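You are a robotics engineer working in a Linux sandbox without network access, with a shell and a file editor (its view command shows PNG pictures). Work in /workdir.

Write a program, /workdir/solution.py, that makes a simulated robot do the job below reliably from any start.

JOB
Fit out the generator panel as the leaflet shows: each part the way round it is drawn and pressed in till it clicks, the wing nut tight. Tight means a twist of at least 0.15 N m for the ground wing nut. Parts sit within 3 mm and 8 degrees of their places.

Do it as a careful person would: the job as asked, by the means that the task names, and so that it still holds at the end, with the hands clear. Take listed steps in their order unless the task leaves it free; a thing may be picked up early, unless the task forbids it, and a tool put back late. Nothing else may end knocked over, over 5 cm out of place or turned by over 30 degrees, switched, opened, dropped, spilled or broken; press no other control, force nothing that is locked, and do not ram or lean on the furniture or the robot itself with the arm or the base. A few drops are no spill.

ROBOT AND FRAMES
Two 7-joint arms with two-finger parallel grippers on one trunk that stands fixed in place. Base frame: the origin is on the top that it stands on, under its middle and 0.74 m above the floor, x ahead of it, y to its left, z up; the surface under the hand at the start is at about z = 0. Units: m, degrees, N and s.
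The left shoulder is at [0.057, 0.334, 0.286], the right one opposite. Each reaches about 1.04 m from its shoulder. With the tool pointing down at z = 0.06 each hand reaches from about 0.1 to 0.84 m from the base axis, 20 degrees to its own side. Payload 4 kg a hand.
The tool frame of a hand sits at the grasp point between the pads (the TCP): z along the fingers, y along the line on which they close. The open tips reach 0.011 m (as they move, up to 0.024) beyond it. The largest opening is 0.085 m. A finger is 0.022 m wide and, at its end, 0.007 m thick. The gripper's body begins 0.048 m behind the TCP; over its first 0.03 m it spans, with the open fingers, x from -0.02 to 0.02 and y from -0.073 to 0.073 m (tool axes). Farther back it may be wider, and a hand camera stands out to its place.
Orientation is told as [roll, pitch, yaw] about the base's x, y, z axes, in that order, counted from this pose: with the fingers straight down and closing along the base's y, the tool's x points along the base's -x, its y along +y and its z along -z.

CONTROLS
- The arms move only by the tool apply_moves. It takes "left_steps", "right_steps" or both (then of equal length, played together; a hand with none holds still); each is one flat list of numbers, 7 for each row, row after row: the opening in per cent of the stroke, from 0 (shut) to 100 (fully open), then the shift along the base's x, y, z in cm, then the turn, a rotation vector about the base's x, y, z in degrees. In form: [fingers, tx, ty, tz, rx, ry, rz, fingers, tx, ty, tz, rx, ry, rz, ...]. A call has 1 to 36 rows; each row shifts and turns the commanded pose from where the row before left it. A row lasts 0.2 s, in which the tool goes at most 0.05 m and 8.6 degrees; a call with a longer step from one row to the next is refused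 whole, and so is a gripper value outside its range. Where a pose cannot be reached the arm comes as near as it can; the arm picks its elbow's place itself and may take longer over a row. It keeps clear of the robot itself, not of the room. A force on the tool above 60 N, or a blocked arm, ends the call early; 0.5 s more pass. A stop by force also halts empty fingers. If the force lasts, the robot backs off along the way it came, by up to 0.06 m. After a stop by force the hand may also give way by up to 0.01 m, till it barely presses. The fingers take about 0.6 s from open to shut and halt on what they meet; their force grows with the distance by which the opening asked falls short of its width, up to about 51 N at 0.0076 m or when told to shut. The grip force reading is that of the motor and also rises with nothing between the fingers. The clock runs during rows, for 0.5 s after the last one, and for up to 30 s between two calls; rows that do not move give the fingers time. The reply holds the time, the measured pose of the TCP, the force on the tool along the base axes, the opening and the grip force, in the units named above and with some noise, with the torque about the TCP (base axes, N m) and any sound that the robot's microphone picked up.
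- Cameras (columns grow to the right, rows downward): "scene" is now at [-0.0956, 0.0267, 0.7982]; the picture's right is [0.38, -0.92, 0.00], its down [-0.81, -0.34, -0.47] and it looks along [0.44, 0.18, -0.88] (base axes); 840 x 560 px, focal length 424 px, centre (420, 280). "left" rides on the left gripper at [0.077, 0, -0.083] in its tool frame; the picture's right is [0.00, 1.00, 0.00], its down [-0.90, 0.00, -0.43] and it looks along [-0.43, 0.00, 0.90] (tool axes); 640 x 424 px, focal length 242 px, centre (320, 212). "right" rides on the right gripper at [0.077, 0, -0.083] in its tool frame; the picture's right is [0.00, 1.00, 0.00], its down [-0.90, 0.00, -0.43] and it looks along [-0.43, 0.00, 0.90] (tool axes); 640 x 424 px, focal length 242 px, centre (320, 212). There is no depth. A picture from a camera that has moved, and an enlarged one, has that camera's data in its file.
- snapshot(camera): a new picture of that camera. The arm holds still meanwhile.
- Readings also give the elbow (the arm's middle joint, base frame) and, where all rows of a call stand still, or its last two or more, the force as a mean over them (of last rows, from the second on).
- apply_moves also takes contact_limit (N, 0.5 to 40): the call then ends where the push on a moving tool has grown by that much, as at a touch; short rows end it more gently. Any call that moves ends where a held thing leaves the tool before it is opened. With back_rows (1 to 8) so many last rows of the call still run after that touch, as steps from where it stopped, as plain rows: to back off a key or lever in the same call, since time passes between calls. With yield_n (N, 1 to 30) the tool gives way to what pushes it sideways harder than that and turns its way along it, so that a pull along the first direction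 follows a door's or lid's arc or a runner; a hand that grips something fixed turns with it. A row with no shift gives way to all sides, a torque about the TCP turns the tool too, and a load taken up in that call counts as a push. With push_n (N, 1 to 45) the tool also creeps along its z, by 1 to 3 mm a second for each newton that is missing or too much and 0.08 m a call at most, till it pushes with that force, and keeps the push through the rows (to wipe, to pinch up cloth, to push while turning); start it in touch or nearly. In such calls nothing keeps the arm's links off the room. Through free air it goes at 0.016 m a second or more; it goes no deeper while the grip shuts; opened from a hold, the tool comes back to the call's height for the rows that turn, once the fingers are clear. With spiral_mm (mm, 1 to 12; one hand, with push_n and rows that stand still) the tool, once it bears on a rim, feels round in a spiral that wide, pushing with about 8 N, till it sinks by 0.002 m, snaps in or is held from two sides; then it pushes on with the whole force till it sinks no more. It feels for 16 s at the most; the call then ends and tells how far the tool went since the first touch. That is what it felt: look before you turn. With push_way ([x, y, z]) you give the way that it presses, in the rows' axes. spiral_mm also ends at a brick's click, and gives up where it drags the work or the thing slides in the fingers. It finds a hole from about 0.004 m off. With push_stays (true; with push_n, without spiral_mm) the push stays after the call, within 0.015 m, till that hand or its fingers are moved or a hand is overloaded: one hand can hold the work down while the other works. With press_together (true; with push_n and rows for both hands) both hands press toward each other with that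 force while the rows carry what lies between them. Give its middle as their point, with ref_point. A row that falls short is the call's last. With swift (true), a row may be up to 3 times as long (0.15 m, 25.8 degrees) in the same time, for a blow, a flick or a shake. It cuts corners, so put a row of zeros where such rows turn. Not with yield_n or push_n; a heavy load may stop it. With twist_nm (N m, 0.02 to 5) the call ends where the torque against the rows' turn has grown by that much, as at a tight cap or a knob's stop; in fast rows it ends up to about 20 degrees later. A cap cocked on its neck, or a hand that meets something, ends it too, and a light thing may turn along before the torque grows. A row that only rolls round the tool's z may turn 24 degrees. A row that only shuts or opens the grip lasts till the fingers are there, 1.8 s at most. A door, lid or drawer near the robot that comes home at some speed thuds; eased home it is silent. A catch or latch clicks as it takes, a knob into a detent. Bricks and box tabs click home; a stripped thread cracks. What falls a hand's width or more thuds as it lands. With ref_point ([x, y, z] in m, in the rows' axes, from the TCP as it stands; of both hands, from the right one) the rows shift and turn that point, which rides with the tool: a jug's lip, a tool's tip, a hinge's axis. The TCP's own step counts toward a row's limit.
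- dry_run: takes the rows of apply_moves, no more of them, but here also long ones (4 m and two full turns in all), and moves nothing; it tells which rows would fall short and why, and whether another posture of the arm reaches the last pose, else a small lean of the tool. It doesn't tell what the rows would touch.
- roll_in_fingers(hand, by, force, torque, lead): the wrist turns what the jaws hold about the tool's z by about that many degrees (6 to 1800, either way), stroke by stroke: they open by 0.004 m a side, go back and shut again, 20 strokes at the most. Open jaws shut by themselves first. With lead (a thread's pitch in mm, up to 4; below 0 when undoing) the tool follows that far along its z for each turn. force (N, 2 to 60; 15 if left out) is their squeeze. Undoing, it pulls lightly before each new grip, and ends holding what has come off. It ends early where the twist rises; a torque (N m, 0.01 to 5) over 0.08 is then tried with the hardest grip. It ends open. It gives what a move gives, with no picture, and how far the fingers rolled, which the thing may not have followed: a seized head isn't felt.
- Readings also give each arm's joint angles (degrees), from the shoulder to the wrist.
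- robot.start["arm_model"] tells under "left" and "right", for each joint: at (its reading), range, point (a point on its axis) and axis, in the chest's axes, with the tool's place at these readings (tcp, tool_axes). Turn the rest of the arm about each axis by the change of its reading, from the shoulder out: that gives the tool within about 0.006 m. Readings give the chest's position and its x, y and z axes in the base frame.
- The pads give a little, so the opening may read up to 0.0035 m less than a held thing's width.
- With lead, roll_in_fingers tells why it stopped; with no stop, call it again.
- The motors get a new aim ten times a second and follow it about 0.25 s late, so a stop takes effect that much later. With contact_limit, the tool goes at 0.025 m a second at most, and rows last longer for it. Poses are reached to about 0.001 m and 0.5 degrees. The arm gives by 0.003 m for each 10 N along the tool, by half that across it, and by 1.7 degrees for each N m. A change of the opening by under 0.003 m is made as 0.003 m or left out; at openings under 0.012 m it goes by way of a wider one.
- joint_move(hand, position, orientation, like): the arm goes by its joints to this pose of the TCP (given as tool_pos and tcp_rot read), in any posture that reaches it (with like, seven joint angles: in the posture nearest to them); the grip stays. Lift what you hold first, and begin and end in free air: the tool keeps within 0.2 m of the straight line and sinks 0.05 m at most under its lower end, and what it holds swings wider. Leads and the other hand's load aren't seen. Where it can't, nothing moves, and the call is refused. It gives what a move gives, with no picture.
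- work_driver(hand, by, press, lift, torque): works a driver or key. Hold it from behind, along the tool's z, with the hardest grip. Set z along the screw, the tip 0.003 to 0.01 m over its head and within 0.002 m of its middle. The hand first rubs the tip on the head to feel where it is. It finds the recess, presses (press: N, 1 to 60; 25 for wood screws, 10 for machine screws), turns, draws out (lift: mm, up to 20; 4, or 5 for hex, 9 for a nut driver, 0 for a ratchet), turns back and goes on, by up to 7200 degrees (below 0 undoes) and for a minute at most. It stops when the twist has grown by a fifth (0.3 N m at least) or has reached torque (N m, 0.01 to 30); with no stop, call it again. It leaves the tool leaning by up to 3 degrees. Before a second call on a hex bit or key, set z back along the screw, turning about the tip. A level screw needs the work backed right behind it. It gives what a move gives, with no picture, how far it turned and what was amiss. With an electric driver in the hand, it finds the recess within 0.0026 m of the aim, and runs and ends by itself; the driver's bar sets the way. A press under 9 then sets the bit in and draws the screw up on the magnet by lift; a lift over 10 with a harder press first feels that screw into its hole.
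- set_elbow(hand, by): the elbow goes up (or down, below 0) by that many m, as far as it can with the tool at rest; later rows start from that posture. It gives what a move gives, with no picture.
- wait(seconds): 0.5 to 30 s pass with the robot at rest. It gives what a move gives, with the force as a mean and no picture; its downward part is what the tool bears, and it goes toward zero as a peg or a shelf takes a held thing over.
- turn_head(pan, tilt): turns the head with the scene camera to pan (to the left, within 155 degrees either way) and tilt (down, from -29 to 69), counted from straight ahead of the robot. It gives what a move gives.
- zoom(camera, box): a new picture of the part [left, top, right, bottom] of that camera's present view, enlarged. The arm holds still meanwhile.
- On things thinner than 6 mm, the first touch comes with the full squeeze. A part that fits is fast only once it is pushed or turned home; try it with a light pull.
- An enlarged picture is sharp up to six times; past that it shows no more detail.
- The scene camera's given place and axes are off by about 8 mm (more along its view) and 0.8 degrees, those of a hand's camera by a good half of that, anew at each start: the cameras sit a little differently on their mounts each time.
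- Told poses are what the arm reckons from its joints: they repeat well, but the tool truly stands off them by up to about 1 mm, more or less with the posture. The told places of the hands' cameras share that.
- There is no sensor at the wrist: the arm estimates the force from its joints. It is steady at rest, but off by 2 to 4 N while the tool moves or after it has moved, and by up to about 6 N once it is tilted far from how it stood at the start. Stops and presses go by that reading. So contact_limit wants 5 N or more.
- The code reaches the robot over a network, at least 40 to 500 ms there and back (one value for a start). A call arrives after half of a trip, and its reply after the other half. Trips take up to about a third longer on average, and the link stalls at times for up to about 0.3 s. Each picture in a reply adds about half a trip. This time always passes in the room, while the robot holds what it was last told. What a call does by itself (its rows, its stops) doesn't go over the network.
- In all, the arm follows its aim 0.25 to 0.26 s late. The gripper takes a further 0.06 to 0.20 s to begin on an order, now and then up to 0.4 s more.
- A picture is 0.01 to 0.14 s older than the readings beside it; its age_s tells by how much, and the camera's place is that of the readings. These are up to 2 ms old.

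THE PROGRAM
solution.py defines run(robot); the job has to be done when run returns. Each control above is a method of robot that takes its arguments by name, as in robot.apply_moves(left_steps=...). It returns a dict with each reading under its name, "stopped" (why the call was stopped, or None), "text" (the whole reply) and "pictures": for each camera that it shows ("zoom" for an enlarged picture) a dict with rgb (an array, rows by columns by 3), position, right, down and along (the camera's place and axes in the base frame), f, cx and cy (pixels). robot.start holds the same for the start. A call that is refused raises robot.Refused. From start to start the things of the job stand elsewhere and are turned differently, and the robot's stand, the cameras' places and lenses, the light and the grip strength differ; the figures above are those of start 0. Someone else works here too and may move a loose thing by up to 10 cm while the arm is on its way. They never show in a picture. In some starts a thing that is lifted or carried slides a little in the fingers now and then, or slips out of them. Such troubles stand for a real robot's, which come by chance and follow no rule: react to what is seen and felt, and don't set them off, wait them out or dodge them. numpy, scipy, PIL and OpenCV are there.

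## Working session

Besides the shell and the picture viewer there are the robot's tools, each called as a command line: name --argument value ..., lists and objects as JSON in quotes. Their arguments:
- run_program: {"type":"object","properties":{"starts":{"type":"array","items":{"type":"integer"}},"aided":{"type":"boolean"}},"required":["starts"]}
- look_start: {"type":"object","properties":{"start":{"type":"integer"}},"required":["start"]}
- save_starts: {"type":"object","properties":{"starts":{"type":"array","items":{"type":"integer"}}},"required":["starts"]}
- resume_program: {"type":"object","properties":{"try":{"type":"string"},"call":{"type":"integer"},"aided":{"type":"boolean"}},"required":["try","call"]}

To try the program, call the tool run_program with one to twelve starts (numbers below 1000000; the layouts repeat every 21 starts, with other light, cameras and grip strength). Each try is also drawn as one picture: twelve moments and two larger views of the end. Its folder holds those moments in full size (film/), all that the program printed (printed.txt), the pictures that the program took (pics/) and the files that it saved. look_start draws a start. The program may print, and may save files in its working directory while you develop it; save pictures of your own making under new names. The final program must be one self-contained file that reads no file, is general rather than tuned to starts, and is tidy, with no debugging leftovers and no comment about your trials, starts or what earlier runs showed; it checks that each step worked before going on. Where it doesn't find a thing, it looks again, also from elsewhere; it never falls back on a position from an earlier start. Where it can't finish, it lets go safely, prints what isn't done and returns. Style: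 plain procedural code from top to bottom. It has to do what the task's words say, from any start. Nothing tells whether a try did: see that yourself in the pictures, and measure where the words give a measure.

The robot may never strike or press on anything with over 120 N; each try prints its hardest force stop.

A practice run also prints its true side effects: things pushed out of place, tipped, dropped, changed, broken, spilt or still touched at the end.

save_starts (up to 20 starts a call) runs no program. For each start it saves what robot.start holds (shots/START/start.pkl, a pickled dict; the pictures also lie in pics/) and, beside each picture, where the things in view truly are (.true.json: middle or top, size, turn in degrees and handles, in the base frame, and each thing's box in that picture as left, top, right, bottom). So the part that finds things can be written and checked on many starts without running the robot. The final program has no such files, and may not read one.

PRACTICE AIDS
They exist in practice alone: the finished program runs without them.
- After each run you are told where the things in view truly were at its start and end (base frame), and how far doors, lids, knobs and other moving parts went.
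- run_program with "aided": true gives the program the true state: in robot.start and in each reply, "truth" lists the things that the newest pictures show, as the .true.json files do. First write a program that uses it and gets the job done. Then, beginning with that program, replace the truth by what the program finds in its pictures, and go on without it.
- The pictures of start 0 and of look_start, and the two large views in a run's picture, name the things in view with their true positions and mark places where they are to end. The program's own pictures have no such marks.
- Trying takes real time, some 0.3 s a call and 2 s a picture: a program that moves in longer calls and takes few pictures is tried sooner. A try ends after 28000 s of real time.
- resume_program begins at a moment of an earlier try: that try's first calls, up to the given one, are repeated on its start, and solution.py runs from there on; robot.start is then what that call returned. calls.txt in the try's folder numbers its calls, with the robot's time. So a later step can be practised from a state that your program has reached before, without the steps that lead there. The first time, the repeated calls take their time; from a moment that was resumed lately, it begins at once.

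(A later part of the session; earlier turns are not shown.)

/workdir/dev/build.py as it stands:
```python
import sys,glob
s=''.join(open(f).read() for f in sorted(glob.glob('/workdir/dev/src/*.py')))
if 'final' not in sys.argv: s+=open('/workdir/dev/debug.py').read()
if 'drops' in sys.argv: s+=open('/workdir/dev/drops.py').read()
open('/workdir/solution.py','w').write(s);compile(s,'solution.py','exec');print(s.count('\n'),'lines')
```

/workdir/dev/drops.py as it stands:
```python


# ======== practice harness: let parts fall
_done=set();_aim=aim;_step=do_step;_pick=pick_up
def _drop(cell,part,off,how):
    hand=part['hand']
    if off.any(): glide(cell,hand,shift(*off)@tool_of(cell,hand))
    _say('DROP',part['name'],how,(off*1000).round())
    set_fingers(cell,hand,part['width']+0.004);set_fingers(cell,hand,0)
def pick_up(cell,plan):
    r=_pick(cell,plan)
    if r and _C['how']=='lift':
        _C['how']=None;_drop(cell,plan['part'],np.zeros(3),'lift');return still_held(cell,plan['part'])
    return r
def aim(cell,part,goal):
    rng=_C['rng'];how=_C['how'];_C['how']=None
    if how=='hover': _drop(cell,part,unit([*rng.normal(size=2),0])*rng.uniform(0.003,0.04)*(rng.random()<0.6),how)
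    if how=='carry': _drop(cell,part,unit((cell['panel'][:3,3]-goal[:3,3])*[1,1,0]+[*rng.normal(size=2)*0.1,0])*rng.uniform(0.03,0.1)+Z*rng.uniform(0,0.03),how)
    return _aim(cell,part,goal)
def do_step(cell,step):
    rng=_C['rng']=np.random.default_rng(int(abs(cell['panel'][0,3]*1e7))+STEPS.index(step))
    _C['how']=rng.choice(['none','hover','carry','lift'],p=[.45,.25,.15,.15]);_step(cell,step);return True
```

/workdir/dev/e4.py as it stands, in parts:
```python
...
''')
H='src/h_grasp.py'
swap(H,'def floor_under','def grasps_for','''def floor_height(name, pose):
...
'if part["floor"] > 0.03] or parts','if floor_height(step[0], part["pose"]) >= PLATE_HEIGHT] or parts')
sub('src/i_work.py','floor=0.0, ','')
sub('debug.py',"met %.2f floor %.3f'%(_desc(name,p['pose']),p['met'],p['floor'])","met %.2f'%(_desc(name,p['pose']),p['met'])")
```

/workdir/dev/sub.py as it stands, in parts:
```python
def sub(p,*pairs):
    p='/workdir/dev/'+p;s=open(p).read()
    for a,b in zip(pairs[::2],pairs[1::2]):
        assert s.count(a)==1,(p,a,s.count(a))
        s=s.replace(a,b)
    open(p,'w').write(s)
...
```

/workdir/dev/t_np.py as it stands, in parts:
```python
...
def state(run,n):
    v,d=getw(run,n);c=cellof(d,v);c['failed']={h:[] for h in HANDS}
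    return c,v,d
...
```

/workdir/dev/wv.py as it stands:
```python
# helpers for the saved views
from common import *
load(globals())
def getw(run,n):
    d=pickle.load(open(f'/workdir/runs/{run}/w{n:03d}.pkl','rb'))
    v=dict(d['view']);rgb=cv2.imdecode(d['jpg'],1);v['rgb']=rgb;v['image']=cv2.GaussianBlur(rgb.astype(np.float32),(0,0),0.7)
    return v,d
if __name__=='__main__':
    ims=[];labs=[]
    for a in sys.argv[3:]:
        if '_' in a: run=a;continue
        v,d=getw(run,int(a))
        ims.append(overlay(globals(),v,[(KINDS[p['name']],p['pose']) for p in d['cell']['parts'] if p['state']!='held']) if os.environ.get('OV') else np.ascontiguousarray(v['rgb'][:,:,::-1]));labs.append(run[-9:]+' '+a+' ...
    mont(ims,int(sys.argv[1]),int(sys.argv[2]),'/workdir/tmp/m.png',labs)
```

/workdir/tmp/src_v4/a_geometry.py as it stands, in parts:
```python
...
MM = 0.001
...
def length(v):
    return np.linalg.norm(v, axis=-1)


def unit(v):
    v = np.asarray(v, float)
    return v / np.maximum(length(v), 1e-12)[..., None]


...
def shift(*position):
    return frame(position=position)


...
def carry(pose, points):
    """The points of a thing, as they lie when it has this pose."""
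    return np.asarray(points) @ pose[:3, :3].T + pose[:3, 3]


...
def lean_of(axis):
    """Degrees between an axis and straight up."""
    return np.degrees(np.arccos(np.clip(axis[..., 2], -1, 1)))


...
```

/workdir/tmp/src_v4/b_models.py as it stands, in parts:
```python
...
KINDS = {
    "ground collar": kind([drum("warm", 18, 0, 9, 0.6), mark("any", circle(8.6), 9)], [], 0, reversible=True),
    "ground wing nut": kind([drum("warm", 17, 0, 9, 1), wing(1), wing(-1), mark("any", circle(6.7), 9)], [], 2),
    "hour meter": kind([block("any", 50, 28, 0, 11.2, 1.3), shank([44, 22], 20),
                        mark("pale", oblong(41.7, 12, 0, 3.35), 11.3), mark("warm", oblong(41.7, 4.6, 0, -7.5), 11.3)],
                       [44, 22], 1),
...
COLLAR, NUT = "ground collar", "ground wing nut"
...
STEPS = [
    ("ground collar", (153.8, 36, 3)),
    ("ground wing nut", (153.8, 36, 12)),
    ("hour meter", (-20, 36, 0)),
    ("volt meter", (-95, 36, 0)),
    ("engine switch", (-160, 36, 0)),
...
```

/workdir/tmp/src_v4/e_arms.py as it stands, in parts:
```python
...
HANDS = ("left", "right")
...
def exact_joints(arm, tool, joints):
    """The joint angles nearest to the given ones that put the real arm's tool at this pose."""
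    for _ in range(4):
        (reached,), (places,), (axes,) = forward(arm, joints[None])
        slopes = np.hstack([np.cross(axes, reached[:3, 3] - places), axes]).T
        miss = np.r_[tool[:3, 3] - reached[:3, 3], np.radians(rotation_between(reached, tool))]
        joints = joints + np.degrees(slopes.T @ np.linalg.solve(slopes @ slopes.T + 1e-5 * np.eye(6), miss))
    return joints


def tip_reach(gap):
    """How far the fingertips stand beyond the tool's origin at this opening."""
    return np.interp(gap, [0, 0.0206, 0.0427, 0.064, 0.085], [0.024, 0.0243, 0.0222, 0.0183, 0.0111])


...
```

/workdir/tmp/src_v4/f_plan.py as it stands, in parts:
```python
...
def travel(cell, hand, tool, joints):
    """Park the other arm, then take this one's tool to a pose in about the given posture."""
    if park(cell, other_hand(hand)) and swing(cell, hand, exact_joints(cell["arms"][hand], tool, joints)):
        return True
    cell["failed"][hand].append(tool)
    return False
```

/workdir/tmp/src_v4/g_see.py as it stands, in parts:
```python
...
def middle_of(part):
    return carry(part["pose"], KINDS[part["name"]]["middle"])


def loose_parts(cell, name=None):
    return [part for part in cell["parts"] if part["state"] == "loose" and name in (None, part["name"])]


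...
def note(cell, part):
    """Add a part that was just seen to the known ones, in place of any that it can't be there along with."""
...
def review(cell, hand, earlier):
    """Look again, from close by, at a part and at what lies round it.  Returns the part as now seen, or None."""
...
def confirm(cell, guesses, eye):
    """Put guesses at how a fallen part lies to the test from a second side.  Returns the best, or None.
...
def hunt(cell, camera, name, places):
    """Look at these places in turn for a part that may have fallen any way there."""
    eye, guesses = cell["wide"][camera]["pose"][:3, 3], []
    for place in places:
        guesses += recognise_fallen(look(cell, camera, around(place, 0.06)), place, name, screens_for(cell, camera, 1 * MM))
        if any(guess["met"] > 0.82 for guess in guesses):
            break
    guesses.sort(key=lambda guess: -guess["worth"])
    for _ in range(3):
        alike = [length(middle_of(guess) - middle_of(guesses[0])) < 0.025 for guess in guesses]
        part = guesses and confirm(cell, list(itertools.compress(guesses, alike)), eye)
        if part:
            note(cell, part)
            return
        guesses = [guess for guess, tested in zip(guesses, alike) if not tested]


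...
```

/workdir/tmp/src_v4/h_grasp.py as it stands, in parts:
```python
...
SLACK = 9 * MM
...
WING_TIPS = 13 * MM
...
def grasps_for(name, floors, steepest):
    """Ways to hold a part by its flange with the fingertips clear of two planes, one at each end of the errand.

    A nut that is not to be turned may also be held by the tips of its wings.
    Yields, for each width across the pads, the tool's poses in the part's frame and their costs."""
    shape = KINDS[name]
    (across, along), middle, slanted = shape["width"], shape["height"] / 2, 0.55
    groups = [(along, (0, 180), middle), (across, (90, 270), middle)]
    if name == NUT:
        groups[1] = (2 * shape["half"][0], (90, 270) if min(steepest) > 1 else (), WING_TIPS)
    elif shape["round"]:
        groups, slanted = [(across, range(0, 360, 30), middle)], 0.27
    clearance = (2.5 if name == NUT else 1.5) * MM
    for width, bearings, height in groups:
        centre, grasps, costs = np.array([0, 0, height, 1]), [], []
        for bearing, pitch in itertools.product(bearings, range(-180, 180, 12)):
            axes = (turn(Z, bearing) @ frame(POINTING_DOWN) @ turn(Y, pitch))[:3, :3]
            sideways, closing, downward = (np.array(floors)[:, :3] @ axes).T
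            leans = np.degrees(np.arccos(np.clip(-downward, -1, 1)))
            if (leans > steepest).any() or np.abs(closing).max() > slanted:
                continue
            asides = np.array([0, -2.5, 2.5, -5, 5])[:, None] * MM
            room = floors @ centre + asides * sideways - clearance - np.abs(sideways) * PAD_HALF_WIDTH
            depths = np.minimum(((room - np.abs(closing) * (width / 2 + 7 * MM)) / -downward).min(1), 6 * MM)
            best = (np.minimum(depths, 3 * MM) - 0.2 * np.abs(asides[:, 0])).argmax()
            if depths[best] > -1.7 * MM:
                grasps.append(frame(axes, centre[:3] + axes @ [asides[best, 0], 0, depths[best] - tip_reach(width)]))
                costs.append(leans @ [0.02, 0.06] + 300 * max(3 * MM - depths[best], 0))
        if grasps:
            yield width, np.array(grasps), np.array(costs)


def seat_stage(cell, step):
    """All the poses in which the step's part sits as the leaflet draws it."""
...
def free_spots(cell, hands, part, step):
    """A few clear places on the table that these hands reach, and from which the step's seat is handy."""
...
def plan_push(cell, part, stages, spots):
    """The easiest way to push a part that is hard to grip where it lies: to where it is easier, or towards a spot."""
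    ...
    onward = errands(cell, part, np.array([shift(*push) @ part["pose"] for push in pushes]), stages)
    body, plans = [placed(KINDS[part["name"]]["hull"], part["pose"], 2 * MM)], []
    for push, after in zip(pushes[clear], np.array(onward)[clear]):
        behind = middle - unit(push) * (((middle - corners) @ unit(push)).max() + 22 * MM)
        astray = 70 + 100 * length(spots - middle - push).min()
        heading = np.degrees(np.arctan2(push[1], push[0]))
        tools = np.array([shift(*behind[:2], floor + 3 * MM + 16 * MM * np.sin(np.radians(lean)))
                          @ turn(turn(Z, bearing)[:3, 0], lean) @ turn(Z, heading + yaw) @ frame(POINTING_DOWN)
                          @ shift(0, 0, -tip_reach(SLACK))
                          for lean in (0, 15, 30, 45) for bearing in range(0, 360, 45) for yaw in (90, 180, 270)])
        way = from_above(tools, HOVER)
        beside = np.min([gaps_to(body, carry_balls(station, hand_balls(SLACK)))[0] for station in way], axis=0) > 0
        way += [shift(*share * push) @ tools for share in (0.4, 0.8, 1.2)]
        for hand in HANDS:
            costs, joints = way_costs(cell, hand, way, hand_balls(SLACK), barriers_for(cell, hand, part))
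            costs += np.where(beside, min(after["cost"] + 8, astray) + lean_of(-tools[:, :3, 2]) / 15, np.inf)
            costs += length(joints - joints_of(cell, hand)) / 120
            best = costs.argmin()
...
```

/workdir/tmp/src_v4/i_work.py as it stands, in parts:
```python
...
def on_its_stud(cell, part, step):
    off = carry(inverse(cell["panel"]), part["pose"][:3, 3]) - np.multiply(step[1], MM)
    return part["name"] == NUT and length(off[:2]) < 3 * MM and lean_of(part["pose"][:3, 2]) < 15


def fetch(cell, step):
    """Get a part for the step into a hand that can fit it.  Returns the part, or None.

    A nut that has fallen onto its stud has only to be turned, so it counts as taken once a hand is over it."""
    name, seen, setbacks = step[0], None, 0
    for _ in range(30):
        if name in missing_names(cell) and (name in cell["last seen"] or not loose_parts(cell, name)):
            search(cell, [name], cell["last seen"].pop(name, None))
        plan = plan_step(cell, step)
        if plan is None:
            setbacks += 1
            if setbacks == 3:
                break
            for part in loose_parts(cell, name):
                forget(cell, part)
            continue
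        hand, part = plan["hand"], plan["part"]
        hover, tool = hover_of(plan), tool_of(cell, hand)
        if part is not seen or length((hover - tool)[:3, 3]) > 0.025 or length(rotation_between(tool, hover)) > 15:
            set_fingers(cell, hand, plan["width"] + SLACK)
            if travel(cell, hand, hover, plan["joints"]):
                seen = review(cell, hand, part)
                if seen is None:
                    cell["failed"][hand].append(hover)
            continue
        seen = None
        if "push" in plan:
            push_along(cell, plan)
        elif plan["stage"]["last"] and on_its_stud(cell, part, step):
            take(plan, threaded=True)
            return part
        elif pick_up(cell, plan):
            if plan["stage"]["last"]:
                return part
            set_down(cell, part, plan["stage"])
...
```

```bash
cd /workdir/dev; cat sub.py; cat > e5.py <<'E'
from sub import *
sub('h_grasp','''    if name == NUT:
        groups[1] = (2 * shape["half"][0], (90, 270) if min(steepest) > 1 else (), WING_TIPS)
    elif shape["round"]:
        groups, slanted = [(across, range(0, 360, 30), middle)], 0.27
    clearance = (2.5 if name == NUT else 1.5) * MM
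''','''    upright_only = min(steepest) <= 1
    if name == NUT:
        groups[1] = (2 * shape["half"][0], () if upright_only else (69, 90, 111, 249, 270, 291), WING_TIPS)
    elif shape["round"]:
        groups, slanted = [(across, range(0, 360, 30), middle)], 0.27
    clearance = (2.5 if upright_only else 1.5) * MM
''')
sub('h_grasp','''.min(1), 6 * MM)''','''.min(1), 7 * MM)''')
sub('i_work','''length(off[:2]) < 3 * MM and lean_of''','''length(off[:2]) < 7 * MM and lean_of''')
sub('g_see','''    for _ in range(3):
        alike = [length(middle_of(guess) - middle_of(guesses[0])) < 0.025 for guess in guesses]
        part = guesses and confirm(cell, list(itertools.compress(guesses, alike)), eye)
        if part:
            note(cell, part)
            return
        guesses = [guess for guess, tested in zip(guesses, alike) if not tested]
''','''    for _ in range(4):
        clearest = max(guesses, key=lambda guess: guess["met"], default=None)
        alike = [length(middle_of(guess) - middle_of(clearest)) < 0.02 for guess in guesses]
        part = guesses and confirm(cell, list(itertools.compress(guesses, alike)), eye)
        if part:
            note(cell, part)
            return
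        guesses = [guess for guess, tested in zip(guesses, alike) if not tested]
''')
E
python3 e5.py; python3 t_np.py 022_start10:60:2 022_start10:62:2 022_start10:64:2 022_start6:320:11 022_start6:333:13; python3 - <<'E'
from wv import *
for n,k in KINDS.items(): print(n,[(int(round(lean_of(r[:3,2]))),int(np.degrees(np.arctan2(r[2,1],r[2,0])))) for r in k['rests']])
E
```

```text
def sub(p,*pairs):
    p='/workdir/dev/'+p;s=open(p).read()
    for a,b in zip(pairs[::2],pairs[1::2]):
        assert s.count(a)==1,(p,a,s.count(a))
        s=s.replace(a,b)
    open(p,'w').write(s)
def swap(p,first,after,new):
    p='/workdir/dev/'+p;s=open(p).read()
    a=s.index(first);b=s.index(after,a+1) if after else len(s)
    open(p,'w').write(s[:a]+new+s[b:])
022_start10:60:2 ground wing nut [354. 125.  50.] panel [126.  60.   8.] lean 90.0 floor 42.0 up in part [ 0.34 -0.94  0.01]
  rest 0.0 onward 9.3 grasps [] cost inf
  rest 90.0 onward 20.6 grasps [] cost inf
  rest 180.0 onward inf grasps [] cost inf
  rest 127.0 onward 33.4 grasps [] cost inf
  plan ('right', np.float64(90.3), array([-0.0773,  0.0207,  0.    ]))
022_start10:62:2 ground wing nut [276. 145.  50.] panel [106. -18.   8.] lean 89.0 floor 42.0 up in part [ 0.37 -0.93  0.01]
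  rest 0.0 onward 9.4 grasps [] cost inf
  rest 90.0 onward 20.8 grasps [] cost inf
  rest 180.0 onward inf grasps [] cost inf
  rest 127.0 onward inf grasps [] cost inf
  plan ('right', np.float64(86.8), array([-0.0338, -0.0091,  0.    ]))
022_start10:64:2 ground wing nut [239. 134.  52.] panel [117. -55.  10.] lean 89.0 floor 43.3 up in part [ 0.38 -0.93  0.01]
  rest 0.0 onward 9.4 grasps [] cost inf
  rest 90.0 onward 20.8 grasps [] cost inf
  rest 180.0 onward inf grasps [] cost inf
  rest 127.0 onward inf grasps [] cost inf
  plan ('right', np.float64(87.5), array([0.0091, 0.0338, 0.    ]))
ground collar [(0, 0), (90, 180)]
ground wing nut [(0, 0), (90, -90), (180, 180), (127, -90)]
hour meter [(0, 0), (81, 180), (81, -90), (81, 0), (81, 90), (180, 180)]
volt meter [(0, 0), (82, 180), (82, -90), (82, 0), (82, 90), (180, 180)]
engine switch [(0, 0), (80, 180), (80, -90), (80, 0), (80, 90), (166, 90)]
green pilot light [(0, 0), (90, 180), (75, 180), (180, 180)]
orange pilot light [(0, 0), (90, 180), (75, 180), (180, 180)]
square outlet [(0, 0), (81, 180), (81, -90), (81, 0), (81, 90), (180, 180)]
reset breaker [(0, 0), (80, 180), (80, -90), (152, -90), (180, 180)]
round outlet [(0, 0), (83, 180), (83, -90), (180, 180)]
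accessory port [(0, 0), (82, 180), (180, 180)]
dust cap [(0, 0), (90, 180), (180, 180)]Traceback (most recent call last):
  File "/workdir/dev/e5.py", line 2, in <module>
    sub('h_grasp','''    if name == NUT:
    ~~~^^^^^^^^^^^^^^^^^^^^^^^^^^^^^^^^^
            groups[1] = (2 * shape["half"][0], (90, 270) if min(steepest) > 1 else (), WING_TIPS)
            ^^^^^^^^^^^^^^^^^^^^^^^^^^^^^^^^^^^^^^^^^^^^^^^^^^^^^^^^^^^^^^^^^^^^^^^^^^^^^^^^^^^^^
    ...<8 lines>...
        clearance = (2.5 if upright_only else 1.5) * MM
        ^^^^^^^^^^^^^^^^^^^^^^^^^^^^^^^^^^^^^^^^^^^^^^^
    ''')
    ^^^^
  File "/workdir/dev/sub.py", line 2, in sub
    p='/workdir/dev/'+p;s=open(p).read()
                          ~~~~^^^
FileNotFoundError: [Errno 2] No such file or directory: '/workdir/dev/h_grasp'
```

```bash
cd /workdir/dev; sed -i "s/sub('h_grasp'/sub('src\/h_grasp.py'/; s/sub('i_work'/sub('src\/i_work.py'/; s/sub('g_see'/sub('src\/g_see.py'/" e5.py; cat >> e5.py <<'E'
sub('src/i_work.py','''    name, seen, setbacks = step[0], None, 0
''','''    name, seen, looks, setbacks = step[0], None, 0, 0
''','''            if travel(cell, hand, hover, plan["joints"]):
                seen = review(cell, hand, part)
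                if seen is None:
                    cell["failed"][hand].append(hover)
            continue
        seen = None
''','''            if not travel(cell, hand, hover, plan["joints"]):
                continue
            if part is not seen or looks < 3:
                seen, looks = review(cell, hand, part), looks + 1
                if seen is None:
                    cell["failed"][hand].append(hover)
                continue
        seen, looks = None, 0
''')
E
python3 e5.py; python3 t_np.py 022_start10:60:2 022_start10:62:2 022_start10:64:2 022_start6:320:11 022_start6:333:13 022_start6:341:13
```

```text
022_start10:60:2 ground wing nut [354. 125.  50.] panel [126.  60.   8.] lean 90.0 floor 42.0 up in part [ 0.34 -0.94  0.01]
  rest 0.0 onward 9.3 grasps [(34, 10, [6, 8])] cost 16.779108580271753
  rest 90.0 onward 20.9 grasps [(34, 12, [12, 12])] cost 25.800074546071585
  rest 180.0 onward inf grasps [(34, 10, [6, 6])] cost inf
  rest 127.0 onward 32.5 grasps [(34, 10, [8, 8])] cost 38.46025827936073
  plan ('right', np.float64(16.8), None)
022_start10:62:2 ground wing nut [276. 145.  50.] panel [106. -18.   8.] lean 89.0 floor 42.0 up in part [ 0.37 -0.93  0.01]
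  rest 0.0 onward 9.4 grasps [(34, 10, [2, 8])] cost 15.606452679856638
  rest 90.0 onward 21.0 grasps [(34, 16, [10, 16])] cost 24.611577558212797
  rest 180.0 onward inf grasps [(34, 10, [10, 10])] cost inf
  rest 127.0 onward 32.9 grasps [(34, 10, [10, 10])] cost 37.02743157845332
  plan ('right', np.float64(15.6), None)
022_start10:64:2 ground wing nut [239. 134.  52.] panel [117. -55.  10.] lean 89.0 floor 43.3 up in part [ 0.38 -0.93  0.01]
  rest 0.0 onward 9.4 grasps [(34, 10, [2, 4])] cost 15.836503796701862
  rest 90.0 onward 21.0 grasps [(34, 16, [10, 12])] cost 25.022781683308903
  rest 180.0 onward inf grasps [(34, 10, [10, 10])] cost inf
  rest 127.0 onward 32.8 grasps [(34, 10, [10, 10])] cost 37.413445249906054
  plan ('right', np.float64(15.8), None)
```

```bash
cd /workdir/dev; python3 - <<'E'
from sub import *
sub('src/h_grasp.py','''        groups[1] = (2 * shape["half"][0], () if upright_only else (69, 90, 111, 249, 270, 291), WING_TIPS)
''','''        roll = np.degrees(np.arctan2(floors[0][0] * floors[0][1], floors[0][1] ** 2 + 0.05))
        groups[1] = (2 * shape["half"][0], () if upright_only else (90 - roll, 270 - roll), WING_TIPS)
''','''    A nut that is not to be turned may also be held by the tips of its wings.
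''','''    A nut that is not to be turned may also be held by the tips of its wings, between level pads if it lies on one.
''')
E
python3 t_np.py 022_start10:60:2  022_start6:326:11 022_start6:350:13 ; grep -n "plan\|push_along\|review" ../runs/022_start6/log.txt | awk -F'[][]' '$2>1750 && $2<1880' | cut -c1-170
```

```text
022_start10:60:2 ground wing nut [354. 125.  50.] panel [126.  60.   8.] lean 90.0 floor 42.0 up in part [ 0.34 -0.94  0.01]
  rest 0.0 onward 9.3 grasps [(34, 10, [6, 8])] cost 16.76095750274717
  rest 90.0 onward 20.9 grasps [(34, 16, [14, 16])] cost 25.479538018557005
  rest 180.0 onward inf grasps [(34, 10, [4, 4])] cost inf
  rest 127.0 onward 32.5 grasps [(34, 10, [6, 6])] cost 38.530454385215194
  plan ('right', np.float64(16.8), None)
022_start6:326:11 reset breaker [105. 281.  11.] panel [  28. -218.  -31.] lean 80.0 floor 0.0 up in part [-0.98 -0.    0.18]
  rest 0.0 onward 8.1 grasps [(34, 8, [0, 0])] cost inf
  rest 80.0 onward 14.3 grasps [(34, 20, [0, 0])] cost inf
  rest 80.0 onward 14.4 grasps [] cost inf
  rest 152.0 onward 26.2 grasps [] cost inf
  rest 180.0 onward 28.9 grasps [(34, 4, [0, 0])] cost inf
  plan ('left', np.float64(34.4), array([-0.0566, -0.0566,  0.    ]))
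022_start6:350:13 accessory port [ 93. 272.  15.] panel [  43. -221.  -27.] lean 88.0 floor 0.0 up in part [-1.   -0.    0.04]
  rest 0.0 onward 8.1 grasps [(31, 6, [0, 0])] cost inf
  rest 82.0 onward 14.0 grasps [(31, 18, [0, 0])] cost inf
  rest 180.0 onward 29.6 grasps [(31, 4, [0, 0])] cost inf
  plan None
541:[1753.8] plan left cost 32.5 direct push [-0.057 -0.057  0.   ] pitch 107
542:[1775.4] push_along reset breaker at [   8.7 -116.4   10.8] yaw 156.6 lean 80 | true reset breaker d [  2.7 -15.4  -0.2] yaw -53.0 tilt 79
543:[1775.4] plan left cost 19.6 direct False pitch 84
546:[1785.1] plan left cost 19.3 direct False pitch 84
549:[1794.4] plan left cost 19.1 direct False pitch 84
556:[1820.6] plan right cost 10.1 direct True pitch 24
561:[1840.5] plan right cost 8.5 direct True pitch 24
574:[1875.0] plan None
```

```bash
cd /workdir/dev; cat > t_push.py <<'E'
from t_np import *
import itertools
for a in sys.argv[1:]:
    run,n,k=a.split(':');cell,v,d=state(run,int(n));step=STEPS[int(k)-1]
    part=loose_parts(cell,step[0])[0]
    base=cell['arms']['left']['shoulder']*[1,1,0]
    P0=part['pose'].copy();m=middle_of(part)
    for closer in (0,0.003,0.006):
        part['pose']=shift(*(unit((base-m)*[1,1,0])*closer))@P0
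        cs=carry(part['pose'],KINDS[part['name']]['corners'])
        t=time.time();spots=free_spots(cell,HANDS,part,step);p=plan_push(cell,part,[seat_stage(cell,step)],spots)
        print(a,closer,'least distance to the axis',round(length((cs-base)[:,:2]).min()*1000),round(p['cost'],1),p.get('hand'),p.get('push'),round(time.time()-t,1))
E
python3 t_push.py 022_start6:326:11 022_start6:350:13; python3 - <<'E'
from sub import *
sub('src/h_grasp.py','''@ shift(0, 0, -tip_reach(SLACK))
                          for lean in (0, 15, 30, 45) for bearing in range(0, 360, 45) for yaw in (90, 180, 270)])''','''@ shift(aside * MM, 0, -tip_reach(SLACK)) for lean in (0, 20, 40, 60)
                          for bearing in range(0, 360, 45) for yaw in (90, 180, 270) for aside in (0, -9, 9)])''')
E
python3 t_push.py 022_start6:326:11 022_start6:350:13
```

```text
022_start6:326:11 0 least distance to the axis 47 86.3 left [-0.0566 -0.0566  0.    ] 1.2
022_start6:326:11 0.003 least distance to the axis 44 inf left [0.0338 0.0091 0.    ] 1.0
022_start6:326:11 0.006 least distance to the axis 41 inf left [0.0338 0.0091 0.    ] 1.1
022_start6:350:13 0 least distance to the axis 46 inf left [0.0338 0.0091 0.    ] 0.8
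022_start6:350:13 0.003 least distance to the axis 43 inf left [-0.0247 -0.0247  0.    ] 0.7
022_start6:350:13 0.006 least distance to the axis 40 inf left [-0.0247 -0.0247  0.    ] 0.6
022_start6:326:11 0 least distance to the axis 47 86.0 right [-0.0566 -0.0566  0.    ] 2.1
022_start6:326:11 0.003 least distance to the axis 44 86.6 right [-0.0566 -0.0566  0.    ] 2.2
022_start6:326:11 0.006 least distance to the axis 41 87.2 right [-0.0566 -0.0566  0.    ] 2.2
022_start6:350:13 0 least distance to the axis 46 inf left [0.0338 0.0091 0.    ] 1.5
022_start6:350:13 0.003 least distance to the axis 43 inf left [-0.0247 -0.0247  0.    ] 1.1
022_start6:350:13 0.006 least distance to the axis 40 inf left [-0.0247 -0.0247  0.    ] 0.9
```

```bash
cd /workdir; python3 dev/build.py; rm -rf runs/019_* runs/016_*/w*.pkl
```

```text
2082 lines
```

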